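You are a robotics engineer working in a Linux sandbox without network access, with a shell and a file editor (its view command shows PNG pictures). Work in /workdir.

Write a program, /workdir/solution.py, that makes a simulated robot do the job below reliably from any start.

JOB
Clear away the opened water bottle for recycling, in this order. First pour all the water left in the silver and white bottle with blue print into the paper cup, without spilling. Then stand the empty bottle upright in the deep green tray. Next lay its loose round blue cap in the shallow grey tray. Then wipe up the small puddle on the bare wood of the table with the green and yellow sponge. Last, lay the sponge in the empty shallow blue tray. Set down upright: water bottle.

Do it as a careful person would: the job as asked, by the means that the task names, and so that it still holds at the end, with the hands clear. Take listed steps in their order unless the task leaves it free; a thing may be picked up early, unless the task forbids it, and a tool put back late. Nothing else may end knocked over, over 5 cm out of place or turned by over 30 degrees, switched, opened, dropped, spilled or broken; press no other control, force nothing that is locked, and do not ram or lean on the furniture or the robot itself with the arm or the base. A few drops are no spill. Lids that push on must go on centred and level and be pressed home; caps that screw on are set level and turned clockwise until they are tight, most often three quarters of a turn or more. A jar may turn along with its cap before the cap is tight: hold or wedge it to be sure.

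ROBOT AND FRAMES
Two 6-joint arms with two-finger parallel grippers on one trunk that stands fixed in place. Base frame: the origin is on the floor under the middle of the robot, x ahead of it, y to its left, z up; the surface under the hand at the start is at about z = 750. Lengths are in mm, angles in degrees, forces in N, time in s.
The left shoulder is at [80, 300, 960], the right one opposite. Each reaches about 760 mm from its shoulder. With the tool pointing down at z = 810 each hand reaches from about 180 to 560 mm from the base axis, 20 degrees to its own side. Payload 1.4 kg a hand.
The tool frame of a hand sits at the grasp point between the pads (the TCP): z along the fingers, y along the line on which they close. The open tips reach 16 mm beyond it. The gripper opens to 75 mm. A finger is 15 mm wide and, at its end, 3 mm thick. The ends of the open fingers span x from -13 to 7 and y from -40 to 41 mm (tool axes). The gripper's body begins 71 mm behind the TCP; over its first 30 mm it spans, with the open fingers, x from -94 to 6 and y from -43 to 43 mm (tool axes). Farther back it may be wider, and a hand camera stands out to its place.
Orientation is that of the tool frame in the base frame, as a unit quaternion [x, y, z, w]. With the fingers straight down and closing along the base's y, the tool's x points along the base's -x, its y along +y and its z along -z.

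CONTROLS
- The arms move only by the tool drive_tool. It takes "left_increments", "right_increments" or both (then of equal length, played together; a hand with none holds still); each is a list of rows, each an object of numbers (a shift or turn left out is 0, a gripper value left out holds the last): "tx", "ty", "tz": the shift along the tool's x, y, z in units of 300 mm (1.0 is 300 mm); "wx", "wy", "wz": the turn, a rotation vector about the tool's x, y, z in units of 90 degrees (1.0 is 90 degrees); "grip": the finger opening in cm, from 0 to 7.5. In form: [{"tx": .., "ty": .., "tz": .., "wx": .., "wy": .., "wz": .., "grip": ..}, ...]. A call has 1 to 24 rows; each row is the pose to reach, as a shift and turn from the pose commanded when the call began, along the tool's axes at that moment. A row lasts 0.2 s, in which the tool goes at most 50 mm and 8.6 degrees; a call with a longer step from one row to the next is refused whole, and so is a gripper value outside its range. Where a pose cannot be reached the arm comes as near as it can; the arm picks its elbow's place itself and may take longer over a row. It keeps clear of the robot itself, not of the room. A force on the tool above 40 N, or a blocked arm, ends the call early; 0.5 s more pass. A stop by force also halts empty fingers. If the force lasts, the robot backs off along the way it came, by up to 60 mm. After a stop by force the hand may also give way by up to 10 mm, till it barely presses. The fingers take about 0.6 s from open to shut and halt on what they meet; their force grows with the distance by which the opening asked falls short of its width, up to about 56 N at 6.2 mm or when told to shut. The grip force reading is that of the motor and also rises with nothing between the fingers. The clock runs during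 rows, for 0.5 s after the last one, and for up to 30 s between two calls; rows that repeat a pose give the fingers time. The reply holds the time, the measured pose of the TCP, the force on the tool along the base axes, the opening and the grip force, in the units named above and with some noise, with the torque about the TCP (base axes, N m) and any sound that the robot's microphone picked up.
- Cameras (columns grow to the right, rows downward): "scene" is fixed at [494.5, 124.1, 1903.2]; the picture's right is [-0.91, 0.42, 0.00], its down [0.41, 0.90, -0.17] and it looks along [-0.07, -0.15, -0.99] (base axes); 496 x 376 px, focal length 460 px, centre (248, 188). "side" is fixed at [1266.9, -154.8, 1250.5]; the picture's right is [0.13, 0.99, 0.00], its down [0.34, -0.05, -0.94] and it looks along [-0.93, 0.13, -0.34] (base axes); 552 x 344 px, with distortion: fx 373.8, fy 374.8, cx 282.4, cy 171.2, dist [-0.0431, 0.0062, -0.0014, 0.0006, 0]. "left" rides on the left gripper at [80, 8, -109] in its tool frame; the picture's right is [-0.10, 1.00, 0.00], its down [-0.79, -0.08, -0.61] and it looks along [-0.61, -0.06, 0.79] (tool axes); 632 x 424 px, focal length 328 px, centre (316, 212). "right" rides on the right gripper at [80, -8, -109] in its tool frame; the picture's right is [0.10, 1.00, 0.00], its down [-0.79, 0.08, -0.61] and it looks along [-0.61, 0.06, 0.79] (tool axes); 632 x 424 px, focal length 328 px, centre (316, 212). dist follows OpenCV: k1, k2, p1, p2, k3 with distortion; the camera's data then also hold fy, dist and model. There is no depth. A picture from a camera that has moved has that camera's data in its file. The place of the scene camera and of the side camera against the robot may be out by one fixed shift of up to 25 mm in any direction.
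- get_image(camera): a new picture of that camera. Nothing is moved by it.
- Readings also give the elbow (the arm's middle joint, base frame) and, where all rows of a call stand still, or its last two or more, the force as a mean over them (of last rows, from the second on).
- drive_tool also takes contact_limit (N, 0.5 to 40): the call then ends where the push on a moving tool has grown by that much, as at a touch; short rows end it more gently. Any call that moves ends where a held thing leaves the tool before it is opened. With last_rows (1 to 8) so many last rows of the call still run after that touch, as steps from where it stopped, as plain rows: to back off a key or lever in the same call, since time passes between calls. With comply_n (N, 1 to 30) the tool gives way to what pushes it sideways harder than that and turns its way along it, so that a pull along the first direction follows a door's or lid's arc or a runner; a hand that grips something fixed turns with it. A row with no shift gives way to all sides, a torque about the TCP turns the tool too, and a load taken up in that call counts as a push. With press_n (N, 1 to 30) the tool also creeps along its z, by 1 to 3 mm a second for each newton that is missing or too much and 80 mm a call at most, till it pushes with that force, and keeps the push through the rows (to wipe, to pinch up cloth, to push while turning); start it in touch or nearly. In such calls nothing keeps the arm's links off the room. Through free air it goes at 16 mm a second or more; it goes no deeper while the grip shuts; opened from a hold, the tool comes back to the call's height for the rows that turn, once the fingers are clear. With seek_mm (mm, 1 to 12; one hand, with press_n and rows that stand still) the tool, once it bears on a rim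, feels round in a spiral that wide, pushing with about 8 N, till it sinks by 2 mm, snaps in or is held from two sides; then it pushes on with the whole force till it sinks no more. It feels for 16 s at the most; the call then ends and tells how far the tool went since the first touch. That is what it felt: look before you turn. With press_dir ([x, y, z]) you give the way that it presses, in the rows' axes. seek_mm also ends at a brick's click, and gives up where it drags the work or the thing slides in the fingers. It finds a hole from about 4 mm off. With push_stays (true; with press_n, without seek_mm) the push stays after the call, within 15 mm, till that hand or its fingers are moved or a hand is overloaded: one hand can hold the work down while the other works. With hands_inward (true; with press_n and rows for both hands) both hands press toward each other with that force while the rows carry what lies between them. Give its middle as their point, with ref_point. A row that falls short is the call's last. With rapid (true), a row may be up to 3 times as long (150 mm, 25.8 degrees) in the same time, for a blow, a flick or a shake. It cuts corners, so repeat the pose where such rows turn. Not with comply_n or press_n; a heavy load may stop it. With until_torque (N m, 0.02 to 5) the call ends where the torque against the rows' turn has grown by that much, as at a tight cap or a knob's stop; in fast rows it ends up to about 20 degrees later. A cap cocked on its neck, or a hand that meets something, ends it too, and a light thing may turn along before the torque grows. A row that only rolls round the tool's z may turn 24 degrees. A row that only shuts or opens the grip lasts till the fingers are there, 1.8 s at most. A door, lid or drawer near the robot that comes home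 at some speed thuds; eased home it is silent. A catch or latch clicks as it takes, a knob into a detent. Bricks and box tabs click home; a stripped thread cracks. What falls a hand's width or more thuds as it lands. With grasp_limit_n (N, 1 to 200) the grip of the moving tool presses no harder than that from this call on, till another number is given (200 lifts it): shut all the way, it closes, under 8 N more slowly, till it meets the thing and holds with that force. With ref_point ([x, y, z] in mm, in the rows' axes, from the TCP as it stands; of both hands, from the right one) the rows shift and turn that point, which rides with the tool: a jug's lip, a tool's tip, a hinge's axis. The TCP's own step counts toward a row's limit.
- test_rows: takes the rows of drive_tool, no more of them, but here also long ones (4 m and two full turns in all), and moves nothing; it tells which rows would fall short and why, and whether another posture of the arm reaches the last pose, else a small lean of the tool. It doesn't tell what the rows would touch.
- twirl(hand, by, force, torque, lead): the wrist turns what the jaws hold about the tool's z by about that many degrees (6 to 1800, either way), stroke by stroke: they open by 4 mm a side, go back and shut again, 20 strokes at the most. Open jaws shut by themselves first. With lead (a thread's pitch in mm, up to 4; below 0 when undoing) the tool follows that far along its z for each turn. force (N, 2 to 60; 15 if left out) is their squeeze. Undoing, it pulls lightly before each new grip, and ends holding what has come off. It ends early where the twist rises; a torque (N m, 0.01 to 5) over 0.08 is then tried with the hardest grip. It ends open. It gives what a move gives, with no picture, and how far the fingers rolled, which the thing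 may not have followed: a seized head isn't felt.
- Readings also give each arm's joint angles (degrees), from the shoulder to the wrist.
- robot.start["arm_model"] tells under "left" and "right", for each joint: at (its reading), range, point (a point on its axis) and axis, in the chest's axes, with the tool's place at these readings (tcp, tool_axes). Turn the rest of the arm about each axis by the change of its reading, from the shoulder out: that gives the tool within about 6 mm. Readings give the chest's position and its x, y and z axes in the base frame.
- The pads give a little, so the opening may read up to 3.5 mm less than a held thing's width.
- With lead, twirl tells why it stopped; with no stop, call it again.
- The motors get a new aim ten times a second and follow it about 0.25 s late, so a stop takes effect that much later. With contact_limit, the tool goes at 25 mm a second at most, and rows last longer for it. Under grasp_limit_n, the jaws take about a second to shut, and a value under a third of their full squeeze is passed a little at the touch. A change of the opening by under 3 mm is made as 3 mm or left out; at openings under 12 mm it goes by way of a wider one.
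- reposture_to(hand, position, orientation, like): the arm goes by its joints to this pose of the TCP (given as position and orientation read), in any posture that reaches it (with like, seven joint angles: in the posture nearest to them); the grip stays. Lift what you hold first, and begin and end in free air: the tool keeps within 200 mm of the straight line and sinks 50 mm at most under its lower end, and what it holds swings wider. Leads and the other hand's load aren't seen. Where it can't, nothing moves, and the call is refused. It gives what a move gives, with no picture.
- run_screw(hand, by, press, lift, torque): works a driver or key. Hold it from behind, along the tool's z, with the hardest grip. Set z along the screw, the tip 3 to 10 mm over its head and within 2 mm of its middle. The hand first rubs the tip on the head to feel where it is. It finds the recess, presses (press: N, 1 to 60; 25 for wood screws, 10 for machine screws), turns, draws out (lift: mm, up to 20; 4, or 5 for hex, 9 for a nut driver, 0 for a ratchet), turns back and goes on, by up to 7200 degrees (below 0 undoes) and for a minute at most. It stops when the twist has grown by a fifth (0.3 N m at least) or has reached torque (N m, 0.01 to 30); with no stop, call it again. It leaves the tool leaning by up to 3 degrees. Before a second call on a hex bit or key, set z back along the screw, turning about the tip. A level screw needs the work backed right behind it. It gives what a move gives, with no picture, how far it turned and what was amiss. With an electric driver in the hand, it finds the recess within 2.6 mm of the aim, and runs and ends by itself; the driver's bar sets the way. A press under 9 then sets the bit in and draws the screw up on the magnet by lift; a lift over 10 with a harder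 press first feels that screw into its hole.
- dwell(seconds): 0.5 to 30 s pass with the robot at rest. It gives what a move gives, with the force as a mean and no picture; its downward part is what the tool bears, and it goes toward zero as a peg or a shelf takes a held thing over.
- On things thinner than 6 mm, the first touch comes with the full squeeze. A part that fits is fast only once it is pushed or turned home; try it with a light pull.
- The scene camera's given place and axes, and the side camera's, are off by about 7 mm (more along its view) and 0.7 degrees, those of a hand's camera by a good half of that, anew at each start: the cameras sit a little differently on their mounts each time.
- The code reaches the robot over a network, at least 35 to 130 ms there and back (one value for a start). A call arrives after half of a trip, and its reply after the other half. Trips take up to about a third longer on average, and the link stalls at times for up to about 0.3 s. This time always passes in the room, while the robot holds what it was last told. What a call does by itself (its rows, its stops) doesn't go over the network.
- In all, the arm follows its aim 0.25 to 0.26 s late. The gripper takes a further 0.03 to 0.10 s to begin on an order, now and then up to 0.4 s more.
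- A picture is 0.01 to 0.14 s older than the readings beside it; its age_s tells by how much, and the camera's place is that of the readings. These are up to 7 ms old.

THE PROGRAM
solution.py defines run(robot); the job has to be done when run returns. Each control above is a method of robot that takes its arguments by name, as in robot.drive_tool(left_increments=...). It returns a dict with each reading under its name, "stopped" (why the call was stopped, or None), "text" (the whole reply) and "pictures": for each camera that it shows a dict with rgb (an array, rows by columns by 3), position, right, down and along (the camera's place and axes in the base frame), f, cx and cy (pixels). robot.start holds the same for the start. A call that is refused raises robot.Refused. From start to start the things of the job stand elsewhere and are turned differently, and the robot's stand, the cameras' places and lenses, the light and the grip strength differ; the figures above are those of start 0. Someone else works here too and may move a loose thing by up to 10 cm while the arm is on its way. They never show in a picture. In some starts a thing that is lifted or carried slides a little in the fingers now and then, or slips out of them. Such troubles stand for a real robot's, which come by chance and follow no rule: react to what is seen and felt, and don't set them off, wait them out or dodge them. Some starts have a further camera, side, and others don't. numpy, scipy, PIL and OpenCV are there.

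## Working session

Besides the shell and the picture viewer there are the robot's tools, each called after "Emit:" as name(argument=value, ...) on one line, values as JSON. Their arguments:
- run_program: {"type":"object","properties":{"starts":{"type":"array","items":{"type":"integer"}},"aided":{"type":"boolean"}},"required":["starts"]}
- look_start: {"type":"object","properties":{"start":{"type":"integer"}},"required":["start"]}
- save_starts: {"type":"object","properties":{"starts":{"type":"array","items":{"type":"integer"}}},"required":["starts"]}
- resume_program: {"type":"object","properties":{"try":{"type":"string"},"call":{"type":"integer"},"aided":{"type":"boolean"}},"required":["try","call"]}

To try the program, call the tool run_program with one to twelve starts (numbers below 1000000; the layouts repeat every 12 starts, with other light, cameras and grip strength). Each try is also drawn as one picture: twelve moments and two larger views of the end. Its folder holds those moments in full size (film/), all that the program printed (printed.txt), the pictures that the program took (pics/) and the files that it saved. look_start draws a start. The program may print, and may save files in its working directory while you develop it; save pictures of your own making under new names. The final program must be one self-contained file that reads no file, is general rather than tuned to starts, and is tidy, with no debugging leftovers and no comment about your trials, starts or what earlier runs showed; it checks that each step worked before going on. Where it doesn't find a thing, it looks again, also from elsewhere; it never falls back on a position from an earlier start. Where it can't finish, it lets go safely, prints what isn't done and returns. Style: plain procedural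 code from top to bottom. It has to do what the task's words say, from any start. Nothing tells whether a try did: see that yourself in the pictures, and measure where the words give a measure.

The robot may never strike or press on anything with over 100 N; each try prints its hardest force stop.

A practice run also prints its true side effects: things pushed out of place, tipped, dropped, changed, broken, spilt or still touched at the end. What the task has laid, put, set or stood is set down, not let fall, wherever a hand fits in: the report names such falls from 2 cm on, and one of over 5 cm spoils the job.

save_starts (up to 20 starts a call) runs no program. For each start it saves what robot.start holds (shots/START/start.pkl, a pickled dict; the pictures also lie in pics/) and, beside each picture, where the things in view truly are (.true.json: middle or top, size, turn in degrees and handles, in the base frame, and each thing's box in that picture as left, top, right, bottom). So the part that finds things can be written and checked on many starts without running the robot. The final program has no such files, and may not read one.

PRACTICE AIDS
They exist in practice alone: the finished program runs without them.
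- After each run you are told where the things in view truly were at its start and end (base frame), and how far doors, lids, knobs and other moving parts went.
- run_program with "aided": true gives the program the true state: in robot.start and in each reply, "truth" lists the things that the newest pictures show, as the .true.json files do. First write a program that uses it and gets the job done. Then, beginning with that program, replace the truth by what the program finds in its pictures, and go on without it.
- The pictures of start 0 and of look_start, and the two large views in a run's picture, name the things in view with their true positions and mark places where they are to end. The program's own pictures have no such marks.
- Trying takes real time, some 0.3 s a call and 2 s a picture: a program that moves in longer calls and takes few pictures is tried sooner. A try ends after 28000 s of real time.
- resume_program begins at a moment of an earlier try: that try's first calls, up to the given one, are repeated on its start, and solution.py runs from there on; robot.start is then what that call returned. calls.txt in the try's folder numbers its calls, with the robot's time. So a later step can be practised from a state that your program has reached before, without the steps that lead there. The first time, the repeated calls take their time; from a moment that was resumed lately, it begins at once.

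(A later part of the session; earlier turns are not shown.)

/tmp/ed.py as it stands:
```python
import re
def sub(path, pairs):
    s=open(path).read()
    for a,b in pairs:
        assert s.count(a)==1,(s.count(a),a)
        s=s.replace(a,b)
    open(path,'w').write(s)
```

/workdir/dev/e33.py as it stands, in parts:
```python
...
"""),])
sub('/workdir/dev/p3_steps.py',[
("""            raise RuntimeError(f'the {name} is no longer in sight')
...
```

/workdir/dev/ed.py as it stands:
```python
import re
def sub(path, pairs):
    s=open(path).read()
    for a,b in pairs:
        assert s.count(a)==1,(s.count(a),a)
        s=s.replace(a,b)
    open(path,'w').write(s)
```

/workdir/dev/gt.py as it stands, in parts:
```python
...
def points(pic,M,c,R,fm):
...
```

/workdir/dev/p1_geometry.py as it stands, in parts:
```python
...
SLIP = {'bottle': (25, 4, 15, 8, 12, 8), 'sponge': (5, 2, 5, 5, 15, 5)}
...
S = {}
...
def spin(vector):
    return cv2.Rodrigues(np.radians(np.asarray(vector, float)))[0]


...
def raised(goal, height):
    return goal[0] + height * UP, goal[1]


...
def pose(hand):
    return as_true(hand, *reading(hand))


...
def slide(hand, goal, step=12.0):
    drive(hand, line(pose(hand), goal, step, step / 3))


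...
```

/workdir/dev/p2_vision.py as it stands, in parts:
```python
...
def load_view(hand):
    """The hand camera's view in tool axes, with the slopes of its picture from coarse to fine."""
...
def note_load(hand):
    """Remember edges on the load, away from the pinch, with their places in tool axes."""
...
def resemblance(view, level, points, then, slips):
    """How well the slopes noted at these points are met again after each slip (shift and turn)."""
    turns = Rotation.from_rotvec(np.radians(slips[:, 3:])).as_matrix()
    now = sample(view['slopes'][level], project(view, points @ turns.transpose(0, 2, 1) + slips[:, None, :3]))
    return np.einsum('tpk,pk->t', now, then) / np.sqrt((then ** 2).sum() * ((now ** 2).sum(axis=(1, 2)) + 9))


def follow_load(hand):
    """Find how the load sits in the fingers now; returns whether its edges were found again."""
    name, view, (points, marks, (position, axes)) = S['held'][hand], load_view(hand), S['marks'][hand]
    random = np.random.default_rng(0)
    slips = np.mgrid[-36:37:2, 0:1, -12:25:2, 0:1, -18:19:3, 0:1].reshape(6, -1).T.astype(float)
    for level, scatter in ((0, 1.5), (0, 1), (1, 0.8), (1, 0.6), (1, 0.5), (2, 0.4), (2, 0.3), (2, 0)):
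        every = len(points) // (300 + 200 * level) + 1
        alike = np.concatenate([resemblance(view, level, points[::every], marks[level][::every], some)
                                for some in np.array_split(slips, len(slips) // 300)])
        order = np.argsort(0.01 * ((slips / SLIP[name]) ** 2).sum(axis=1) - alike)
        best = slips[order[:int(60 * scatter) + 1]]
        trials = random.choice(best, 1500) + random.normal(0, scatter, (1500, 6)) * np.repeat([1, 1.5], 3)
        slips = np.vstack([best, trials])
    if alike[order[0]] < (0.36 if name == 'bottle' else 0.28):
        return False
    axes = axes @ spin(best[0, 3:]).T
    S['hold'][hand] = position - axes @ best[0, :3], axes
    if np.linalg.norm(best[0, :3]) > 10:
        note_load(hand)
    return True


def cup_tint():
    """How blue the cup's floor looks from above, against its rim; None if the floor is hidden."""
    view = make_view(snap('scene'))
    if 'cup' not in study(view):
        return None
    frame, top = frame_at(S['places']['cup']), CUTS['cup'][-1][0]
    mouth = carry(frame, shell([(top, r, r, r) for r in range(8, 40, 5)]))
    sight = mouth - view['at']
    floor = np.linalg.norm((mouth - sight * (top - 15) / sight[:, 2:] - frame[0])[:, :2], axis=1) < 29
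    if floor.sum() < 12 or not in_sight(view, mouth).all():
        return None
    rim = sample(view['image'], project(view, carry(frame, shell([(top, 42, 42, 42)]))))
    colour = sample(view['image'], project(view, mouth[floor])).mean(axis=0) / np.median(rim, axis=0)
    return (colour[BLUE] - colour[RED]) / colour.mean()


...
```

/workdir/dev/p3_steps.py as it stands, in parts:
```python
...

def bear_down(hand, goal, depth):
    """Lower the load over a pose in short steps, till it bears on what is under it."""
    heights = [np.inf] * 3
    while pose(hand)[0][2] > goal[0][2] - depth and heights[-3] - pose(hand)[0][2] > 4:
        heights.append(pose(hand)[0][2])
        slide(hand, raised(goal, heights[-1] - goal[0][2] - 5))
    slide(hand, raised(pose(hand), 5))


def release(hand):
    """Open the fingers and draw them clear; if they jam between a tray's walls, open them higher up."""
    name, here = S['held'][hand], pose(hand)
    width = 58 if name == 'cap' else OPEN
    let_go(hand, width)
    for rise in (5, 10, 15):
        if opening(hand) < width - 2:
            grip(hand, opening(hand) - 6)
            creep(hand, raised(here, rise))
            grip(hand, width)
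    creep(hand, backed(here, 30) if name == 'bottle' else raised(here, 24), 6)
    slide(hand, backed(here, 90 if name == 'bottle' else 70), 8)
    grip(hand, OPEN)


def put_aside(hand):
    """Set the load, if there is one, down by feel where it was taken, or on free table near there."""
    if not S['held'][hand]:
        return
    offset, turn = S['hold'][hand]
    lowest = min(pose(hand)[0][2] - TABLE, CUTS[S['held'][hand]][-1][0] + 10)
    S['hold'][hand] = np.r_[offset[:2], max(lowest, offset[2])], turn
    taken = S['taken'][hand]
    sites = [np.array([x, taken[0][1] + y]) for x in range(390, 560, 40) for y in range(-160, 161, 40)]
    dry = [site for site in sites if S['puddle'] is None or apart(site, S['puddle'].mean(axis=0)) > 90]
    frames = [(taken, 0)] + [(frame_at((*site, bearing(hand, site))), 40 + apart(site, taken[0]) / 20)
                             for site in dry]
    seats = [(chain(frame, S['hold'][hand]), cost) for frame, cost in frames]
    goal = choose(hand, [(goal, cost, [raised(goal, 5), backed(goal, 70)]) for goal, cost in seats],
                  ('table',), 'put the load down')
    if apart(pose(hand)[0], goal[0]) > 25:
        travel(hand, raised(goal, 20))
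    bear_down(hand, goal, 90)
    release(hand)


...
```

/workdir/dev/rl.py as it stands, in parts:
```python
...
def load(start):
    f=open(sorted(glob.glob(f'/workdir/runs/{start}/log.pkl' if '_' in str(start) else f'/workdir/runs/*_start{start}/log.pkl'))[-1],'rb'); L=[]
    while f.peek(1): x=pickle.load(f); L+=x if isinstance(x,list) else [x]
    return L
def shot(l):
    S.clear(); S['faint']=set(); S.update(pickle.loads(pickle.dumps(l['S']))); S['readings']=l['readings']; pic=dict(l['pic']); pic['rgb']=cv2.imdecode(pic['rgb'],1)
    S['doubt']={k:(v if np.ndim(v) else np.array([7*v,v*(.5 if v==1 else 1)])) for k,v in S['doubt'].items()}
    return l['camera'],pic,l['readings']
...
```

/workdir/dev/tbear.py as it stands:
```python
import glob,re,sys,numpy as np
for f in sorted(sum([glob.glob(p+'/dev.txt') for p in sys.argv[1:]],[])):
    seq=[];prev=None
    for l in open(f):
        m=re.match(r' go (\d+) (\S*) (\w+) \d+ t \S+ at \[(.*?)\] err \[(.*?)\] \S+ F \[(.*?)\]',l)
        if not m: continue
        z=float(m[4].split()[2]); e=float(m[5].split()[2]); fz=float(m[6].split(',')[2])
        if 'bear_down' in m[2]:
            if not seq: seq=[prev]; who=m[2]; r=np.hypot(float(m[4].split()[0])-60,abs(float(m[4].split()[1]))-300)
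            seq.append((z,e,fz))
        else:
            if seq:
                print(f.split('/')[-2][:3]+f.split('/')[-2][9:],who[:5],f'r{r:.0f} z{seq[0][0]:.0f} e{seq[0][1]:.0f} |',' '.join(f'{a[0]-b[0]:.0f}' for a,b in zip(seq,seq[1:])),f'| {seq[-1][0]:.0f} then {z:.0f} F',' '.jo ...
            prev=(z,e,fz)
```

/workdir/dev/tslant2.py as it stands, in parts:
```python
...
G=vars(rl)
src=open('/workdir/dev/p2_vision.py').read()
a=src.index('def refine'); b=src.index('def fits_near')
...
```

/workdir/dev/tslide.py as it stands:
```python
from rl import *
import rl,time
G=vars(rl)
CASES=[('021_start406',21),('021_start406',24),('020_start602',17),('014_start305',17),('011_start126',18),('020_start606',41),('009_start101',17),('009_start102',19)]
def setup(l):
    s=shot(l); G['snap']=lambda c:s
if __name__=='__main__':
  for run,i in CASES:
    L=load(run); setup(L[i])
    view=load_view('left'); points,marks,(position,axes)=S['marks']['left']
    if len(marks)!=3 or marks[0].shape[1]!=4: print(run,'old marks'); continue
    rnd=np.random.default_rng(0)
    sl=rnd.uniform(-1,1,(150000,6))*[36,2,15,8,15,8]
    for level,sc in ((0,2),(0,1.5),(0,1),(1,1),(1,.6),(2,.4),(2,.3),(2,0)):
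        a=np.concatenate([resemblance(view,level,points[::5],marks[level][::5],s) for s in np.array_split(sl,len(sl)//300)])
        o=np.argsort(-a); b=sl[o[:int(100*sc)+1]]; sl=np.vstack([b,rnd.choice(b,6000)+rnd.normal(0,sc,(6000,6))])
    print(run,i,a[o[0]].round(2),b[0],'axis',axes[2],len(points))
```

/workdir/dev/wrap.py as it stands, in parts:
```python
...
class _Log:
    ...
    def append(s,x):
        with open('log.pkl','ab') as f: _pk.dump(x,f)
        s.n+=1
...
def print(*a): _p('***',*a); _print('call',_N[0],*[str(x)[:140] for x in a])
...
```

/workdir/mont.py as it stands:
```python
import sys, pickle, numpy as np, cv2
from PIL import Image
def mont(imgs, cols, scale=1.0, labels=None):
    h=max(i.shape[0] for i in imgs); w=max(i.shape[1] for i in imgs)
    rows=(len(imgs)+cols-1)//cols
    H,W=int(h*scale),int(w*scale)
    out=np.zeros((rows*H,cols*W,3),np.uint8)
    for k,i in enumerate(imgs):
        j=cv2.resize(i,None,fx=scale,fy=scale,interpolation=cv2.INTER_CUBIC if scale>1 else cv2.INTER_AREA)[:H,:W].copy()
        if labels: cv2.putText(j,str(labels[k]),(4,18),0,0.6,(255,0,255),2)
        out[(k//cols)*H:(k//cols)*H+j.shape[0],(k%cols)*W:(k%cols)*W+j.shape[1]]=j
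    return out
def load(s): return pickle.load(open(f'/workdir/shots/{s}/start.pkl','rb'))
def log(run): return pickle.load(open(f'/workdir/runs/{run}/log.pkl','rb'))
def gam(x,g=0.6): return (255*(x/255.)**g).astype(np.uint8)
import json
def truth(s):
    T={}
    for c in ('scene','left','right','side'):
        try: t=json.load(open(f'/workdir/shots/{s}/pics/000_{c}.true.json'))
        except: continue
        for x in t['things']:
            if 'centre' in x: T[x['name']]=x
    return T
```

```bash
cd /workdir; sed -i "s/^CASES=.*/CASES=[('012_start207',26),('014_start303',23),('014_start303',37),('012_start205',39),('011_start125',20),('014_start305',20)]/" dev/tslide.py; time ./py dev/tslide.py; grep -h " load .* bottle" runs/012*/dev.txt runs/014*/dev.txt runs/018*/dev.txt runs/02*/dev.txt | awk '{for(i=1;i<=NF;i++) if($i=="True"||$i=="False") print $i, int($(i+1)*20)/20}' | sort | uniq -c; grep -h " load .* bottle" runs/012_start207/dev.txt runs/014_start303/dev.txt | cut -c1-150
```

```text
012_start207 26 0.5 [ 2.7  0.2 -6.   2.2 -2.4  1.1] axis [-0.9  0.  -0.3] 1692
014_start303 23 0.61 [ 3.1 -0.  -7.7 -1.8 -5.8 -0. ] axis [-0.9  0.  -0.3] 1454
014_start303 37 0.62 [ 2.9  0.2 -8.  -1.9 -6.3 -0.4] axis [-0.9  0.  -0.3] 1454
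012_start205 39 0.74 [-0.1  0.7 -7.3 -2.  -6.4  0.1] axis [-1.   0.  -0.3] 1566
011_start125 20 0.41 [21.   0.1  5.2 -1.6  2.  -1.2] axis [-1.   0.  -0.3] 1437
014_start305 20 0.37 [27.6  0.7 12.2 -2.3  7.6 -0.9] axis [-1.  -0.  -0.3] 1458
      1 False 0.15
      7 False 0.2
      1 False 0.25
      4 False 0.3
     10 True 0.4
     16 True 0.45
     19 True 0.5
     20 True 0.55
     56 True 0.6
     69 True 0.65
    138 True 0.7
    197 True 0.75
    174 True 0.8
     99 True 0.85
     20 True 0.9
  load 17 pour/fetch/check_load bottle True 0.6 [-0.1 -0.2  0.1] [ 0.3 -0.2  0.2]
  load 20 pour/check_load bottle True 0.48 [ 2.4  0.2 -0.1] [-1.8  2.  -1. ]
  load 22 pour/check_load bottle True 0.51 [6.5 0.2 0.3] [-2.2  2.7 -1.1]
  load 24 pour/check_load bottle True 0.49 [6.8 0.5 0.5] [-2.6  2.7 -1.2]
  load 26 pour/check_load bottle True 0.47 [7.5 0.2 0.1] [-2.2  3.2 -1.1]
  load 28 pour/check_load bottle True 0.47 [7.1 0.3 0.1] [-2.3  3.6 -1.2]
  load 29 pour/check_load bottle True 0.49 [7.2 0.6 0.1] [-2.8  3.2 -1.3]
  load 30 pour/check_load bottle True 0.52 [ 7.5  0.7 -0.3] [-2.5  4.3 -1.7]
  load 31 pour/check_load bottle True 0.48 [ 6.8  0.3 -0.1] [-2.   3.9 -1.4]
  load 32 pour/check_load bottle True 0.46 [6.4 0.3 1. ] [-2.   2.1 -1.4]
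  load 33 pour/check_load bottle True 0.46 [ 6.1 -0.   0.8] [-2.  2. -1.]
  load 34 pour/check_load bottle True 0.45 [7.  0.3 0. ] [-2.1  3.5 -1.2]
  load 35 pour/check_load bottle True 0.44 [6.7 0.2 0.6] [-2.1  2.5 -1.1]
  load 36 pour/check_load bottle True 0.4 [ 4.3 -0.5  1.6] [-1.7  0.8 -0.6]
  load 38 stand_bottle/fetch bottle True 0.49 [7.7 0.8 0.1] [-2.6  3.4 -1.7]
  load 41 stand_bottle/check_load bottle True 0.44 [5.9 0.4 1.2] [-2.4  1.5 -1.3]
  load 18 pour/fetch/check_load bottle True 0.68 [0. 0. 0.] [0. 0. 0.]
  load 21 pour/check_load bottle True 0.6 [ 4.6 -0.2  0.1] [ 1.8  3.9 -0. ]
  load 23 pour/check_load bottle True 0.58 [ 8.7 -0.2 -0.3] [ 2.  6. -0.]
  load 25 pour/check_load bottle True 0.54 [ 8.1 -0.2 -0.2] [1.6 5.6 0.1]
  load 27 pour/check_load bottle True 0.58 [ 7.8 -0.4 -0.2] [2.1 5.5 0.2]
  load 29 pour/check_load bottle True 0.61 [ 8.3 -0.2  0.1] [2.  5.3 0. ]
  load 30 pour/check_load bottle True 0.6 [ 8.3  0.  -0.1] [ 1.6  5.5 -0.1]
  load 31 pour/check_load bottle True 0.56 [ 8.  -0.4 -0.4] [2.  6.  0.1]
  load 32 pour/check_load bottle True 0.55 [ 7.5 -0.7  0. ] [2.3 5.3 0.5]
  load 33 pour/check_load bottle True 0.56 [ 7.6 -0.6 -0.1] [2.5 5.6 0.2]
  load 34 pour/check_load bottle True 0.53 [ 7.9 -0.6 -0.2] [2.3 5.8 0.4]
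  load 35 pour/check_load bottle True 0.52 [ 7.9 -0.9 -0.2] [2.6 5.7 0.4]
  load 36 pour/check_load bottle True 0.54 [ 8.1 -0.2  0. ] [1.5 5.2 0.1]
  load 37 pour/check_load bottle True 0.53 [ 7.7 -0.2  0. ] [1.9 5.3 0. ]
  load 39 stand_bottle/fetch bottle True 0.57 [ 8.1 -0.1 -0.1] [1.6 5.4 0.1]
  load 42 stand_bottle/check_load bottle True 0.53 [ 8.8  0.3 -0.6] [ 1.6  6.5 -0.5]
real	0m48.272s
user	0m48.900s
sys	0m0.664s
```

```bash
cd /workdir; ./py - <<'E'
from ed import sub
s=open('/workdir/dev/p2_vision.py').read()
a=s.index('def follow_load'); b=s.index('def cup_tint')
new='''def best_slip(view, name, points, marks, slips):
    """The slip, sought from these on, after which the noted slopes are best met again, and how well."""
    random = np.random.default_rng(0)
    for level, scatter in ((0, 1.5), (0, 1), (1, 0.8), (1, 0.6), (1, 0.5), (2, 0.4), (2, 0.3), (2, 0)):
        every = len(points) // (300 + 200 * level) + 1
        alike = np.concatenate([resemblance(view, level, points[::every], marks[level][::every], some)
                                for some in np.array_split(slips, len(slips) // 300)])
        order = np.argsort(0.01 * ((slips / SLIP[name]) ** 2).sum(axis=1) - alike)
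        best = slips[order[:int(60 * scatter) + 1]]
        trials = random.choice(best, 1500) + random.normal(0, scatter, (1500, 6)) * np.repeat([1, 1.5], 3)
        slips = np.vstack([best, trials])
    return best[0], alike[order[0]]


def follow_load(hand):
    """Find how the load sits in the fingers now; returns whether its edges were found again."""
    name, view, (points, marks, (position, axes)) = S['held'][hand], load_view(hand), S['marks'][hand]
    slips = np.mgrid[-36:37:2, 0:1, -12:25:2, 0:1, -18:19:3, 0:1].reshape(6, -1).T.astype(float)
    slip, alike = best_slip(view, name, points, marks, slips)
    if name == 'bottle' and alike < 0.5:
        rolled = np.vstack([slips + np.r_[0, 0, 0, roll * axes[2]] for roll in range(-9, 10, 3)])
        slip, alike = best_slip(view, name, points, marks, rolled)
    if alike < (0.4 if name == 'bottle' else 0.28):
        return False
    axes = axes @ spin(slip[3:]).T
    S['hold'][hand] = position - axes @ slip[:3], axes
    if np.linalg.norm(slip[:3]) > 10 or name == 'bottle' and np.linalg.norm(slip[3:]) > 5:
        note_load(hand)
    return True


'''
open('/workdir/dev/p2_vision.py','w').write(s[:a]+new+s[b:])
E
cat > dev/tslide2.py <<'E'
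from rl import *
import rl,time
G=vars(rl)
CASES=[('021_start406',21),('021_start406',24),('020_start602',17),('020_start602',21),('014_start305',17),('014_start305',20),('011_start126',18),('020_start606',41),('011_start125',20),('012_start207',26),('012_start207',36),('012_start207',41),('012_start200',None),('018_start502',None)]
bs=G['best_slip']
def spy(*a):
    t=time.time(); r=bs(*a); print('   ',r[0],round(float(r[1]),2),f'{time.time()-t:.1f}s',end=''); return r
G['best_slip']=spy
for run,i in CASES:
    L=load(run)
    if i is None: i=[k for k,l in enumerate(L) if l['who'].endswith('check_load')][0]
    s=shot(L[i]); G['snap']=lambda c:s; print(run,i,end=''); r=follow_load('left'); print(' ->',r,S['hold']['left'][0])
E
./py dev/tslide2.py
```

```text
021_start406 21    [12.2 -3.3 -9.2  0.3  8.4 -1.2] 0.23 1.0s    [ 1.4  1.3 -3.4 -6.4 -1.2 -2.6] 0.75 3.2s -> True [ 12.   -1.7 101. ]
021_start406 24    [12.2 -3.7 -9.   0.4  8.4 -0.7] 0.21 0.9s    [ 1.4  1.1 -3.  -6.3 -0.8 -2.4] 0.73 3.1s -> True [ 11.6  -1.5 101.1]
020_start602 17    [ 1.7  3.  13.1 -6.2 -7.8 -1.5] 0.23 0.9s    [23.3  0.2  1.7  2.8 -0.9  2.9] 0.5 2.7s -> True [ 12.7   0.8 121.8]
020_start602 21    [ -0.7  -0.6  12.6   0.2 -18.5  -1. ] 0.22 0.9s    [23.3 -0.   1.7  3.3 -0.8  2.9] 0.52 2.8s -> True [ 12.7   1.  121.8]
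014_start305 17    [ 7.8  0.9  3.3 -3.   1.8 -0.8] 0.32 0.6s    [ 7.8  1.   3.7 -2.9  2.3 -1. ] 0.32 1.9s -> False [ 7.9 -0.  99.7]
014_start305 20    [ 8.2  1.3  3.2 -3.   2.1 -1.4] 0.33 0.7s    [ 8.2  0.9  3.8 -2.8  3.  -1. ] 0.32 3.0s -> False [ 7.9 -0.  99.7]
011_start126 18    [33.7 -0.2 10.3  0.9 -1.5  0.2] 0.36 0.9s    [33.7 -0.2 10.3  0.9 -1.5  0.2] 0.36 2.3s -> False [ 6.9  0.  99.5]
020_start606 41    [-1.4 -2.1 -4.6 -2.1 -6.2 -1.6] 0.27 0.9s    [ 1.3  1.  -3.6 -6.2 -1.4 -3. ] 0.7 2.8s -> True [ 10.6  -1.4 100.8]
011_start125 20    [ 4.1  0.4  2.5 -2.7  4.6 -0.9] 0.39 0.6s    [ 2.4  0.7 -3.1 -2.6 -1.2 -1.3] 0.38 1.8s -> False [ 7.  -0.  99.5]
012_start207 26    [ 2.8  0.1 -6.9  2.2 -3.2  1.1] 0.47 0.6s    [ 2.9 -0.1 -6.3  2.5 -2.9  1.2] 0.47 1.9s -> True [13.9  0.5 98.9]
012_start207 36    [ 2.9  0.7 -3.5  1.7 -0.8  0.6] 0.4 0.6s    [ 2.6  0.4 -6.7  1.6 -3.9  1. ] 0.46 1.8s -> True [14.2 -0.1 98.3]
012_start207 41    [ 3.1 -0.1 -5.2  2.4 -1.5  1.3] 0.44 0.9s    [ 2.6 -0.1 -7.4  2.  -4.3  1.4] 0.45 2.9s -> True [14.7  0.5 98. ]
012_start200 18    [20.6 -0.   3.1 -0.3 -0.4 -0.3] 0.54 0.9s -> True [ 10.8  -0.1 121. ]
018_start502 17    [22.  -0.6 -1.8 -0.6 -2.6 -0.6] 0.47 1.0s    [22.5 -0.2 -1.  -1.2 -1.3 -0.8] 0.48 2.9s -> True [ 16.2  -0.1 121.6]
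```

```bash
cd /workdir; ./py - <<'E'
from ed import sub
sub('/workdir/dev/p3_steps.py',[
('''    """Lower the load over a pose in short steps, till it bears on what is under it."""
    heights = [np.inf] * 3
    while pose(hand)[0][2] > goal[0][2] - depth and heights[-3] - pose(hand)[0][2] > 4:
        heights.append(pose(hand)[0][2])
        slide(hand, raised(goal, heights[-1] - goal[0][2] - 5))
    slide(hand, raised(pose(hand), 5))
''','''    """Lower the load towards a pose in short steps, till it bears on what is under it.

    The joints' friction can hold the arm for some steps, so a halt well above the pose has to last longer.
    """
    heights = [np.inf] * 9
    while True:
        height = pose(hand)[0][2] - goal[0][2]
        patience = 3 if height < 10 else 9
        if height < -depth or heights[-patience] - height < patience + 1:
            break
        stalled = heights[-2] - height < 3
        slide(hand, raised(pose(hand), -5) if stalled else raised(goal, height - 5))
        heights.append(height)
    slide(hand, raised(pose(hand), 5 * (patience - 2)))
'''),
('''    bear_down(hand, goal, 90)
''','''    bear_down(hand, raised(goal, offset[2] - S['hold'][hand][0][2]), 40)
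''')])
E
sed -n '/^def put_aside/,/^def seen_home/p' dev/p3_steps.py; cat dev/resume.py; grep -rn "DRILL" dev/*.py | head -5; cat build.sh
```

```text
def put_aside(hand):
    """Set the load, if there is one, down by feel where it was taken, or on free table near there."""
    if not S['held'][hand]:
        return
    offset, turn = S['hold'][hand]
    lowest = min(pose(hand)[0][2] - TABLE, CUTS[S['held'][hand]][-1][0] + 10)
    S['hold'][hand] = np.r_[offset[:2], max(lowest, offset[2])], turn
    taken = S['taken'][hand]
    sites = [np.array([x, taken[0][1] + y]) for x in range(390, 560, 40) for y in range(-160, 161, 40)]
    dry = [site for site in sites if S['puddle'] is None or apart(site, S['puddle'].mean(axis=0)) > 90]
    frames = [(taken, 0)] + [(frame_at((*site, bearing(hand, site))), 40 + apart(site, taken[0]) / 20)
                             for site in dry]
    seats = [(chain(frame, S['hold'][hand]), cost) for frame, cost in frames]
    goal = choose(hand, [(goal, cost, [raised(goal, 5), backed(goal, 70)]) for goal, cost in seats],
                  ('table',), 'put the load down')
    if apart(pose(hand)[0], goal[0]) > 25:
        travel(hand, raised(goal, 20))
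    bear_down(hand, raised(goal, offset[2] - S['hold'][hand][0][2]), 40)
    release(hand)


def seen_home(camera, name):
from rl import *
import base64,os
L=load(sys.argv[1]); l=L[int(sys.argv[2])]; os.system('/workdir/build.sh')
open('/workdir/solution.py','a').write(f"\n_RESUME=({base64.b64encode(pickle.dumps(l['S']))!r},{sys.argv[3]!r})\n"); print('call',l['n'],l['who'])
dev/drill.py:3:_DRILL={(579,146):('pour','cup',(-30,-70)),(443,144):('take the bottle','bottle',(-20,75)),(547,147):('get at the green tray','green tray',(40,80)),
dev/drill.py:9:    if _D[0] is None and 'water can' in _T: _D[0]=_DRILL.get(tuple(int(v) for v in _T['water can']['centre'][:2]),())
dev/drill.py:17:        _D[0]=(); print('DRILL',key,name,d)
dev/e26.py:5:_DRILL={(579,146):('pour','cup',(-30,-70)),(443,144):('take the bottle','bottle',(-20,75)),(547,147):('reach the green tray','green tray',(40,80)),
dev/e26.py:11:    if _D[0] is None and 'water can' in _T: _D[0]=_DRILL.get(tuple(int(v) for v in _T['water can']['centre'][:2]),())
#!/bin/bash
cd /workdir; cat dev/p1_geometry.py <(echo) dev/p2_vision.py <(echo) dev/p3_steps.py > solution.py; [ "$1" = final ] || cat dev/wrap.py >> solution.py; python3 -m py_compile solution.py; rm -rf __pycache__; wc -l solution.py
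```

```bash
cd /workdir; ./py - <<'E'
from ed import sub
sub('/workdir/dev/p3_steps.py',[
("        patience = 3 if height < 10 else 9\n","        patience, surplus = (3, 5) if height < 10 else (9, 30)\n"),
("raised(pose(hand), 5 * (patience - 2))","raised(pose(hand), surplus)")])
E
./py dev/resume.py 021_start406 24 "put_aside('left'); attempt(pour); attempt(stand_bottle)"
```

```text
1520 solution.py
call 57 withdraw
```

Emit:
resume_program(try="021_start406", call=57)

```text
start 406: the program ran to its end; ended at 239 s after 136 calls; force stops 0; side effects: sponge was laid on the spill, not wiped over it; picture: runs/022_start406/film.png
truly, at the start (base frame, mm): water can middle [555.0, 178.0, 840.0], turned 90.0 degrees; paper cup middle [499.0, 67.0, 806.0], turned -18.0 degrees; green dice tray top [439.0, 357.0, 752.0], turned 99.0 degrees; water can cap middle [410.0, 0.0, 758.0], turned -90.0 degrees; grey plate tray top [590.0, -200.0, 752.0], turned 0.0 degrees; sponge middle [405.0, -127.0, 766.0]; blue card tray top [449.0, -270.0, 752.0], turned 68.0 degrees; blue card tray middle [449.0, -270.0, 755.0], turned -22.0 degrees; green dice tray middle [439.0, 357.0, 764.0], turned 9.0 degrees; grey plate tray middle [590.0, -200.0, 756.0], turned -90.0 degrees; white charging plug middle [711.0, -335.0, 754.0], turned 90.0 degrees; chip card reader middle [700.0, -416.0, 771.0], turned -180.0 degrees; spray bottle trigger middle [410.0, -638.0, 975.0], turned to -0.0 degrees (shut 0.0, open 20.0); laminated guide board middle [707.0, 430.0, 752.0], turned 180.0 degrees; rubber stamp middle [660.0, -530.0, 790.0], turned -90.0 degrees; round power plug middle [710.0, -135.0, 755.0], turned 90.0 degrees
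truly, at the end (base frame, mm): water can middle [447.0, 353.0, 842.0], turned 157.0 degrees; paper cup middle [499.0, 67.0, 806.0], turned -18.0 degrees; green dice tray top [439.0, 357.0, 752.0], turned 99.0 degrees; water can cap middle [410.0, 0.0, 758.0], turned -90.0 degrees; grey plate tray top [590.0, -200.0, 752.0], turned 0.0 degrees; sponge middle [405.0, -127.0, 766.0]; blue card tray top [449.0, -270.0, 752.0], turned 68.0 degrees; green dice tray middle [439.0, 357.0, 764.0], turned 9.0 degrees; spray bottle trigger middle [410.0, -638.0, 975.0], turned to -0.0 degrees (shut 0.0, open 20.0); laminated guide board middle [707.0, 430.0, 752.0], turned 180.0 degrees; spray bottle middle [410.0, -675.0, 885.0], turned -90.0 degrees; blue card tray middle [449.0, -270.0, 755.0], turned -22.0 degrees
truly, parts that move: spray bottle trigger turns from 0 (shut) to 20 (open) degrees: -0 at the start, -0 to -0 on the way, -0 at the end; cased miner fan turns from 0 (shut) to 360 (open) degrees: 0 at the start, 0 to 0 on the way, 0 at the end; touchscreen wallet side button slides from 0 (shut) to 0 (open) mm: -0 at the start, -0 to -0 on the way, -0 at the end
```

```bash
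cd /workdir; grep "put_aside\|grip\|\*\*\*" runs/022_start406/dev.txt | cut -c1-170 | head -44; ./py dev/tbear.py 'runs/022*'; ./py dev/resume.py 014_start305 18 "attempt(pour,after_trouble=True); attempt(stand_bottle)"
```

```text
 go 1 put_aside/travel left 13 t 70.5 at [562.7 153.3 948.4] err [  0.5   0.9 -11.6] 2.1 F [6.3, -1.2, -1.5] w 59.8 54.0
 go 2 put_aside/bear_down left 1 t 71.4 at [562.8 151.8 948.3] err [ 0.7 -0.5  4.9] 0.4 F [4.8, -0.3, -0.6] w 59.8 53.7
 go 3 put_aside/bear_down left 1 t 72.2 at [561.6 151.7 946.7] err [-0.5 -0.6  3.4] 0.4 F [0.9, 0.1, 1.3] w 59.8 53.7
 go 4 put_aside/bear_down left 1 t 73.0 at [562.9 151.7 946. ] err [1.3 0.  4.3] 0.4 F [1.1, -0.6, 1.0] w 59.8 53.8
 go 5 put_aside/bear_down left 1 t 73.8 at [563.2 151.7 939.7] err [ 0.3 -0.  -1.3] 0.2 F [0.9, -0.6, 1.4] w 59.8 53.9
 go 6 put_aside/bear_down left 1 t 74.7 at [561.9 151.1 936.1] err [-0.2 -1.2  1.4] 0.4 F [-0.4, 0.7, -0.3] w 59.8 53.9
 go 7 put_aside/bear_down left 1 t 75.5 at [562.  152.2 931.1] err [-0.1 -0.1  0. ] 0.1 F [-1.3, 0.8, 1.2] w 59.8 53.7
 go 8 put_aside/bear_down left 1 t 76.3 at [562.7 153.  924.8] err [ 0.6  0.7 -1.3] 0.2 F [3.4, -1.1, 0.1] w 59.8 54.2
 go 9 put_aside/bear_down left 1 t 77.1 at [561.7 152.2 920.1] err [-0.4 -0.1  0.3] 0.2 F [1.2, -0.3, 0.4] w 59.8 53.7
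 go 10 put_aside/bear_down left 1 t 78.0 at [562.7 152.  914.7] err [ 0.6 -0.3 -0.4] 0.2 F [0.6, -0.1, 1.8] w 59.8 53.8
 go 11 put_aside/bear_down left 1 t 78.8 at [561.8 152.  910.3] err [-0.3 -0.3  0.6] 0.1 F [0.0, 0.1, 0.7] w 59.8 53.5
 go 12 put_aside/bear_down left 1 t 79.6 at [562.  152.3 904.8] err [-0.1 -0.  -0.5] 0.2 F [0.1, -0.1, 1.3] w 59.8 53.9
 go 13 put_aside/bear_down left 1 t 80.5 at [563.3 153.6 899.8] err [ 1.2  1.3 -0. ] 0.4 F [-2.9, -0.1, 2.3] w 59.8 53.9
 go 14 put_aside/bear_down left 1 t 81.4 at [562.1 151.9 895.1] err [-0.  -0.4  0.3] 0.0 F [-0.1, -0.1, 2.2] w 59.8 53.9
 go 15 put_aside/bear_down left 1 t 82.2 at [562.7 151.8 889.4] err [ 0.6 -0.5 -0.7] 0.0 F [0.1, 1.2, 1.9] w 59.8 54.2
 go 16 put_aside/bear_down left 1 t 83.0 at [561.8 152.6 885.1] err [-0.3  0.3  0.7] 0.2 F [-0.5, 0.3, 1.7] w 59.8 53.6
 go 17 put_aside/bear_down left 1 t 83.9 at [561.8 152.3 879.3] err [-0.3 -0.  -0.8] 0.2 F [0.6, 0.1, 0.5] w 59.8 54.1
 go 18 put_aside/bear_down left 1 t 84.7 at [562.4 152.7 874.9] err [0.3 0.4 0.6] 0.2 F [-0.9, 0.8, 0.3] w 59.8 54.0
 go 19 put_aside/bear_down left 1 t 85.5 at [562.7 152.6 870.2] err [0.6 0.3 0.3] 0.0 F [3.9, -0.1, -1.3] w 59.8 53.8
 go 20 put_aside/bear_down left 1 t 86.4 at [562.8 151.3 865.5] err [ 0.7 -1.   0.3] 0.1 F [0.2, 0.0, 2.7] w 59.8 54.0
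 go 21 put_aside/bear_down left 1 t 87.2 at [562.1 152.1 859.6] err [-0.  -0.2 -0.9] 0.2 F [0.6, 0.2, 1.3] w 59.8 53.3
 go 22 put_aside/bear_down left 1 t 88.0 at [562.3 152.2 855.4] err [ 0.2 -0.1  0.8] 0.4 F [1.7, 0.0, 1.2] w 59.8 53.3
 go 23 put_aside/bear_down left 1 t 89.0 at [562.6 152.4 852. ] err [0.5 0.1 1.6] 0.7 F [-4.0, -0.3, 0.9] w 59.8 53.4
 go 24 put_aside/bear_down left 1 t 89.8 at [562.9 152.  851.9] err [ 0.8 -0.3  4.9] 0.8 F [-4.7, 1.2, 3.5] w 59.8 53.6
 go 25 put_aside/bear_down left 1 t 90.6 at [563.6 151.9 851.8] err [ 1.5 -0.4  4.9] 1.0 F [-4.0, 0.5, 4.7] w 59.8 54.1
 go 26 put_aside/bear_down left 1 t 91.4 at [563.4 151.2 852.4] err [-0.2 -0.7 -4.4] 0.0 F [-3.4, 0.7, -0.3] w 59.8 53.8
 grip 27 left 75.0 -> 74.7 0.0
 go 28 put_aside/release/creep left 1 t 93.6 at [559.3 153.8 850. ] err [ 2.3 -0.9 -4.4] 0.6 F [5.0, -1.0, -3.2] w 74.7 0.0
 go 29 put_aside/release/creep left 1 t 94.5 at [551.  157.6 856.8] err [ 0.4 -0.2  0.2] 0.4 F [5.6, -1.3, -3.5] w 74.7 0.1
 go 30 put_aside/release/creep left 1 t 95.4 at [543.2 161.7 857.5] err [-0.9  0.8 -1.4] 0.6 F [4.0, -0.5, -1.4] w 74.7 0.1
 go 31 put_aside/release/creep left 1 t 96.2 at [537.4 164.4 861.2] err [-0.3  0.4  0.1] 0.2 F [5.1, 0.0, -3.8] w 74.7 0.1
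 go 32 put_aside/release left 8 t 98.5 at [487.4 189.5 879.3] err [1.1 0.1 0.6] 0.4 F [0.6, -1.5, -0.3] w 74.7 0.0
 grip 33 left 75.0 -> 74.7 0.1
 grip 59 left 0 -> 60.5 60.2
 grip 128 left 75.0 -> 74.9 0.1
 grip 134 left 75.0 -> 74.9 0.0
022406 put_a r524 z948 e-12 | 0 2 1 6 4 5 6 5 5 4 6 5 5 6 4 6 4 5 5 6 4 3 0 0 -1 | 852 then 850 F 1 1 4 5 -0
022406 stand r385 z911 e-0 | 6 5 4 4 6 5 6 5 6 4 5 4 0 0 -0 -0 | 851 then 842 F 0 6 5 7 -1
1520 solution.py
call 45 pour/fetch/check_load
```

Emit:
resume_program(try="014_start305", call=45)

```text
start 305: the program ran to its end; ended at 229 s after 130 calls; force stops 0; side effects: sponge was laid on the spill, not wiped over it; picture: runs/023_start305/film.png
truly, at the start (base frame, mm): water can middle [421.0, 177.0, 840.0], turned -29.0 degrees; paper cup middle [553.0, -1.0, 806.0], turned 1.0 degrees; green dice tray top [438.0, 396.0, 752.0], turned 45.0 degrees; water can cap middle [410.0, -50.0, 758.0], turned -90.0 degrees; grey plate tray top [600.0, -264.0, 752.0], turned 96.0 degrees; sponge middle [454.0, -245.0, 766.0]; blue card tray top [557.0, -401.0, 752.0], turned 88.0 degrees; green dice tray middle [438.0, 396.0, 764.0], turned -45.0 degrees; blue card tray middle [557.0, -401.0, 755.0], turned -2.0 degrees; grey plate tray middle [600.0, -264.0, 756.0], turned 6.0 degrees; laminated guide board middle [707.0, 380.0, 752.0], turned 180.0 degrees; white charging plug middle [711.0, -385.0, 754.0], turned 90.0 degrees; round power plug middle [710.0, -185.0, 755.0], turned 90.0 degrees; chip card reader middle [700.0, -466.0, 771.0], turned -180.0 degrees; spray bottle trigger middle [410.0, -688.0, 975.0], turned to -0.0 degrees (shut 0.0, open 20.0); rubber stamp middle [660.0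, -580.0, 790.0], turned -90.0 degrees
truly, at the end (base frame, mm): water can middle [446.0, 397.0, 842.0], turned 62.0 degrees; paper cup middle [553.0, -1.0, 806.0], turned 1.0 degrees; green dice tray top [438.0, 396.0, 752.0], turned 45.0 degrees; water can cap middle [410.0, -50.0, 758.0], turned -90.0 degrees; grey plate tray top [600.0, -264.0, 752.0], turned 96.0 degrees; sponge middle [454.0, -245.0, 766.0]; blue card tray top [557.0, -401.0, 752.0], turned 88.0 degrees; green dice tray middle [438.0, 396.0, 764.0], turned -45.0 degrees; spray bottle trigger middle [410.0, -688.0, 975.0], turned to -0.0 degrees (shut 0.0, open 20.0); laminated guide board middle [707.0, 380.0, 752.0], turned 180.0 degrees; spray bottle middle [410.0, -725.0, 885.0], turned -90.0 degrees; steel punching block middle [730.0, 570.0, 761.0], turned 180.0 degrees
truly, parts that move: spray bottle trigger turns from 0 (shut) to 20 (open) degrees: -0 at the start, -0 to -0 on the way, -0 at the end; cased miner fan turns from 0 (shut) to 360 (open) degrees: 0 at the start, 0 to 0 on the way, 0 at the end
```

```bash
cd /workdir; head -24 runs/023_start305/dev.txt | cut -c1-170; ./py dev/tbear.py 'runs/023*'; grep -n "\*\*\*" runs/023_start305/dev.txt; ./build.sh
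```

```text
  load 0 withdraw bottle False 0.33 [0. 0. 0.] [0. 0. 0.]
  load 1 withdraw bottle False 0.32 [0. 0. 0.] [0. 0. 0.]
 go 3 withdraw/put_aside/bear_down left 1 t 58.5 at [409.  171.4 896.1] err [ 1.2 -0.1  5.2] 0.4 F [-2.9, 0.5, 0.5] w 60.3 59.6
 go 4 withdraw/put_aside/bear_down left 1 t 59.3 at [409.6 170.7 892.2] err [ 1.9 -0.8  1. ] 0.2 F [-1.6, 0.4, 1.5] w 60.3 59.9
 go 5 withdraw/put_aside/bear_down left 1 t 60.1 at [409.6 170.3 888.4] err [ 1.9 -1.1  1.2] 0.5 F [-0.1, 2.1, 2.9] w 60.3 59.5
 go 6 withdraw/put_aside/bear_down left 1 t 61.0 at [406.6 170.9 884.5] err [-1.1 -0.6  1.1] 0.0 F [-0.4, 1.2, 2.7] w 60.3 58.9
 go 7 withdraw/put_aside/bear_down left 1 t 61.8 at [407.8 171.8 878.6] err [ 0.1  0.3 -0.9] 0.2 F [-0.2, 0.0, 1.1] w 60.3 59.6
 go 8 withdraw/put_aside/bear_down left 1 t 62.6 at [408.3 170.8 875.8] err [ 0.6 -0.6  2.2] 0.3 F [0.9, 0.7, 2.9] w 60.3 59.0
 go 9 withdraw/put_aside/bear_down left 1 t 63.5 at [410.8 170.6 875.9] err [ 3.1 -0.9  5.2] 1.6 F [-2.3, -0.4, 1.0] w 60.3 59.7
 go 10 withdraw/put_aside/bear_down left 1 t 64.3 at [413.  170.4 876. ] err [ 2.2 -0.2  5.1] 1.0 F [-1.4, -0.8, 3.4] w 60.3 59.5
 go 11 withdraw/put_aside/bear_down left 1 t 65.2 at [414.1 168.7 875.5] err [ 1.1 -1.7  4.5] 1.2 F [-4.2, -0.3, 8.1] w 60.5 59.7
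 go 12 withdraw/put_aside/bear_down left 1 t 66.0 at [415.1 166.9 875.2] err [ 1.  -1.8  4.7] 1.0 F [-2.6, -0.4, 8.1] w 60.5 59.5
 go 13 withdraw/put_aside/bear_down left 1 t 66.9 at [415.7 165.4 874.7] err [ 0.6 -1.5  4.5] 1.1 F [-2.8, -0.7, 8.4] w 60.3 59.4
 go 14 withdraw/put_aside/bear_down left 1 t 67.7 at [417.1 163.9 874.2] err [ 1.4 -1.5  4.5] 1.0 F [-2.6, 0.5, 10.1] w 60.3 59.7
 go 15 withdraw/put_aside/bear_down left 1 t 68.6 at [417.6 162.  874.3] err [ 0.5 -1.9  5.1] 1.2 F [-3.5, 0.3, 10.7] w 60.3 59.6
 go 16 withdraw/put_aside/bear_down left 1 t 69.4 at [418.1 160.5 873.8] err [ 0.5 -1.5  4.5] 1.1 F [-4.3, -0.2, 13.4] w 60.3 59.2
 go 17 withdraw/put_aside/bear_down left 3 t 70.6 at [415.5 167.9 875.5] err [ -2.6   7.4 -28.3] 5.1 F [0.7, -0.8, -2.2] w 60.3 59.2
 grip 18 left 75.0 -> 75.0 0.1
 go 19 withdraw/put_aside/release/creep left 1 t 72.7 at [410.2 175.3 869.3] err [-0.2  0.9 -5.7] 1.5 F [4.2, -1.9, -4.0] w 75.0 0.0
 go 20 withdraw/put_aside/release/creep left 1 t 73.5 at [405.7 179.9 877.2] err [-0.2  0.2 -0.5] 0.3 F [2.4, -2.4, -3.5] w 75.0 0.2
 go 21 withdraw/put_aside/release/creep left 1 t 74.5 at [401.5 186.2 879.8] err [ 0.1  1.2 -0.6] 0.2 F [2.8, -1.2, 1.6] w 75.0 0.1
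 go 22 withdraw/put_aside/release/creep left 1 t 75.3 at [397.4 190.2 885.7] err [ 0.4 -0.1  2.5] 0.5 F [2.9, -1.2, -2.7] w 75.0 0.1
 go 23 withdraw/put_aside/release left 8 t 77.5 at [360.1 235.4 899.7] err [0.1 0.4 1.2] 0.4 F [6.1, -0.6, -3.4] w 75.0 0.0
 grip 24 left 75.0 -> 75.0 0.0
1520 solution.pyTraceback (most recent call last):
  File "/workdir/dev/tbear.py", line 13, in <module>
    print(f.split('/')[-2][:3]+f.split('/')[-2][9:],who[:5],f'r{r:.0f} z{seq[0][0]:.0f} e{seq[0][1]:.0f} |',' '.join(f'{a[0]-b[0]:.0f}' for a,b in zip(seq,seq[1:])),f'| {seq[-1][0]:.0f} then {z:.0f} F',' '.join(f'{s[2]:.0f}' for s in seq[-5:])); seq=[]
                                                                         ~~~~~~^^^
TypeError: 'NoneType' object is not subscriptable
```

```bash
cd /workdir; ./py - <<'E'
s=open('/workdir/dev/p3_steps.py').read()
a=s.index('def bear_down'); b=s.index('def release')
new='''def bear_down(hand, goal, depth):
    """Lower the load towards a pose in short steps till it bears on what is under it, then ease off.

    The joints' friction can hold the arm for some steps, so a halt well above the pose has to last longer.
    """
    heights = [np.inf] * 7
    while True:
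        height = pose(hand)[0][2] - goal[0][2]
        patience = 3 if height < 10 else 7
        if height < -depth or heights[-patience] - height < 4:
            break
        heights.append(height)
        slide(hand, raised(goal, height - 5))
    for _ in range(patience - 2):
        slide(hand, raised(goal, height + 5))


'''
open('/workdir/dev/p3_steps.py','w').write(s[:a]+new+s[b:])
E
./py dev/resume.py 014_start305 18 "attempt(pour,after_trouble=True); attempt(stand_bottle)"
```

```text
1520 solution.py
call 45 pour/fetch/check_load
```

Emit:
resume_program(try="014_start305", call=45)

```text
start 305: the program ran to its end; ended at 223 s after 134 calls; force stops 0; side effects: sponge was laid on the spill, not wiped over it; picture: runs/024_start305/film.png
truly, at the start (base frame, mm): water can middle [421.0, 177.0, 840.0], turned -29.0 degrees; paper cup middle [553.0, -1.0, 806.0], turned 1.0 degrees; green dice tray top [438.0, 396.0, 752.0], turned 45.0 degrees; water can cap middle [410.0, -50.0, 758.0], turned -90.0 degrees; grey plate tray top [600.0, -264.0, 752.0], turned 96.0 degrees; sponge middle [454.0, -245.0, 766.0]; blue card tray top [557.0, -401.0, 752.0], turned 88.0 degrees; green dice tray middle [438.0, 396.0, 764.0], turned -45.0 degrees; blue card tray middle [557.0, -401.0, 755.0], turned -2.0 degrees; grey plate tray middle [600.0, -264.0, 756.0], turned 6.0 degrees; laminated guide board middle [707.0, 380.0, 752.0], turned 180.0 degrees; white charging plug middle [711.0, -385.0, 754.0], turned 90.0 degrees; round power plug middle [710.0, -185.0, 755.0], turned 90.0 degrees; chip card reader middle [700.0, -466.0, 771.0], turned -180.0 degrees; spray bottle trigger middle [410.0, -688.0, 975.0], turned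 to -0.0 degrees (shut 0.0, open 20.0); rubber stamp middle [660.0, -580.0, 790.0], turned -90.0 degrees
truly, at the end (base frame, mm): water can middle [439.0, 396.0, 842.0], turned 57.0 degrees; paper cup middle [553.0, -1.0, 806.0], turned 1.0 degrees; green dice tray top [438.0, 396.0, 752.0], turned 45.0 degrees; water can cap middle [410.0, -50.0, 758.0], turned -90.0 degrees; grey plate tray top [600.0, -264.0, 752.0], turned 96.0 degrees; sponge middle [454.0, -245.0, 766.0]; blue card tray top [557.0, -401.0, 752.0], turned 88.0 degrees; green dice tray middle [438.0, 396.0, 764.0], turned -45.0 degrees; spray bottle trigger middle [410.0, -688.0, 975.0], turned to -0.0 degrees (shut 0.0, open 20.0); laminated guide board middle [707.0, 380.0, 752.0], turned 180.0 degrees; spray bottle middle [410.0, -725.0, 885.0], turned -90.0 degrees; steel punching block middle [730.0, 570.0, 761.0], turned 180.0 degrees
truly, parts that move: spray bottle trigger turns from 0 (shut) to 20 (open) degrees: -0 at the start, -0 to -0 on the way, -0 at the end; cased miner fan turns from 0 (shut) to 360 (open) degrees: 0 at the start, 0 to 0 on the way, 0 at the end; centre punch tip slides from 0 (shut) to 12 (open) mm: -0 at the start, -0 to -0 on the way, -0 at the end
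```

```bash
cd /workdir; head -26 runs/024_start305/dev.txt | cut -c1-170 | tail -20; grep "stand_bottle/bear_down\|stand_bottle/release" runs/024_start305/dev.txt | tail -11 | cut -c1-170; grep -n "\*\*\*" runs/024_start305/dev.txt; ./build.sh
```

```text
 go 7 withdraw/put_aside/bear_down left 1 t 58.2 at [407.  171.  878.4] err [-0.7 -0.5 -0.9] 0.2 F [1.2, -0.2, 0.8] w 60.3 59.2
 go 8 withdraw/put_aside/bear_down left 1 t 59.1 at [409.4 170.8 876. ] err [ 1.6 -0.6  2.6] 0.9 F [-1.3, -0.2, 2.7] w 60.3 58.9
 go 9 withdraw/put_aside/bear_down left 1 t 59.9 at [410.2 169.9 876. ] err [ 2.5 -1.5  5. ] 1.0 F [0.7, 0.2, 2.2] w 60.3 59.4
 go 10 withdraw/put_aside/bear_down left 1 t 60.7 at [410.  170.4 875.6] err [ 2.2 -1.1  4.7] 1.2 F [0.1, 0.2, 5.4] w 60.3 59.5
 go 11 withdraw/put_aside/bear_down left 1 t 61.6 at [410.2 171.6 875.5] err [2.4 0.1 4.8] 1.2 F [-1.9, -1.1, 5.4] w 60.3 59.8
 go 12 withdraw/put_aside/bear_down left 1 t 62.4 at [410. 170. 875.] err [ 2.2 -1.5  4.6] 1.1 F [-1.3, 1.4, 6.5] w 60.3 59.6
 go 13 withdraw/put_aside/bear_down left 1 t 63.2 at [410.5 171.6 875. ] err [2.7 0.1 4.9] 1.2 F [-2.2, 0.5, 7.1] w 60.3 59.3
 go 14 withdraw/put_aside/bear_down left 1 t 64.1 at [410.6 171.2 874.6] err [ 2.9 -0.3  4.6] 1.2 F [-2.8, -1.2, 8.0] w 60.5 59.9
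 go 15 withdraw/put_aside/bear_down left 1 t 64.9 at [409.4 172.9 874.6] err [ 1.6  1.4 -5. ] 0.4 F [3.6, -1.2, -1.8] w 60.3 59.3
 go 16 withdraw/put_aside/bear_down left 1 t 65.8 at [407.6 172.3 874.5] err [-0.1  0.8 -5.1] 0.9 F [2.1, -0.6, -0.6] w 60.3 59.2
 go 17 withdraw/put_aside/bear_down left 1 t 66.6 at [405.  172.5 875.1] err [-2.8  1.  -4.5] 1.3 F [2.5, -0.2, -2.4] w 60.3 58.8
 go 18 withdraw/put_aside/bear_down left 1 t 67.4 at [404.9 173.1 875.1] err [-2.9  1.6 -4.4] 1.4 F [1.0, -0.1, 1.9] w 60.3 59.7
 go 19 withdraw/put_aside/bear_down left 1 t 68.3 at [404.1 172.2 875.3] err [-3.6  0.7 -4.2] 1.3 F [-3.4, -0.5, 0.7] w 60.3 59.5
 grip 20 left 75.0 -> 75.0 0.1
 go 21 withdraw/put_aside/release/creep left 1 t 70.3 at [398.3 176.4 873.8] err [-1.1 -1.2 -4. ] 1.4 F [3.4, -1.1, -2.3] w 75.0 0.0
 go 22 withdraw/put_aside/release/creep left 1 t 71.2 at [394.1 182.5 880.8] err [-0.7 -0.5  0.6] 0.4 F [1.9, -1.4, -3.6] w 75.0 0.1
 go 23 withdraw/put_aside/release/creep left 1 t 72.2 at [391.3 188.1 883.6] err [ 0.9 -0.4  1. ] 0.2 F [4.5, -0.3, -2.3] w 75.0 0.0
 go 24 withdraw/put_aside/release/creep left 1 t 73.0 at [385.2 193.8 884. ] err [-0.7 -0.2 -1.1] 0.2 F [5.4, -1.2, -3.4] w 75.0 0.0
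 go 25 withdraw/put_aside/release left 8 t 75.3 at [350.8 237.7 905. ] err [1.3 0.1 0.5] 0.4 F [2.6, -1.7, -1.1] w 75.0 0.1
 grip 26 left 75.0 -> 75.0 0.0
 go 120 stand_bottle/bear_down left 1 t 210.2 at [428.8 407.1 856.2] err [-0.4  0.7  0.9] 0.2 F [0.8, 0.0, 2.5] w 58.6 49.4
 go 121 stand_bottle/bear_down left 1 t 211.0 at [429.7 406.3 850.5] err [ 0.5 -0.1 -0.7] 0.1 F [0.4, 0.1, 2.2] w 58.6 49.7
 go 122 stand_bottle/bear_down left 1 t 211.9 at [431.2 406.9 848.4] err [2.  0.5 2.9] 0.8 F [-0.4, -0.1, 3.4] w 58.6 49.2
 go 123 stand_bottle/bear_down left 1 t 212.8 at [431.4 406.9 848.2] err [2.2 0.5 4.9] 1.1 F [-1.2, 0.2, 4.4] w 58.6 49.1
 go 124 stand_bottle/bear_down left 1 t 213.6 at [431.4 407.  848. ] err [2.2 0.6 4.8] 1.1 F [-0.6, 0.3, 5.3] w 58.6 49.3
 go 125 stand_bottle/bear_down left 1 t 214.5 at [428.5 406.1 847.6] err [-0.7 -0.3 -5.4] 0.4 F [0.2, 0.3, -1.6] w 58.6 49.3
 go 127 stand_bottle/release/creep left 1 t 216.6 at [419.2 401.2 842.2] err [-0.8 -0.7 -4.1] 1.2 F [2.8, 1.7, -2.4] w 74.6 0.0
 go 128 stand_bottle/release/creep left 1 t 217.4 at [414.1 398.3 848.9] err [-1.1  0.3 -1.5] 0.5 F [2.8, 0.0, -1.8] w 74.6 0.0
 go 129 stand_bottle/release/creep left 1 t 218.3 at [411.3 394.2 854.8] err [0.9 0.1 0.2] 0.2 F [3.2, 2.3, -3.2] w 74.6 0.0
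 go 130 stand_bottle/release/creep left 1 t 219.1 at [405.8 390.1 859. ] err [ 0.2 -0.1  0.3] 0.4 F [2.4, 1.8, -2.3] w 74.6 0.2
 go 131 stand_bottle/release left 8 t 221.4 at [360.6 358.1 884.2] err [ 0.8 -0.2  3.3] 0.9 F [3.5, 2.6, -3.5] w 74.6 0.1
1520 solution.py
```

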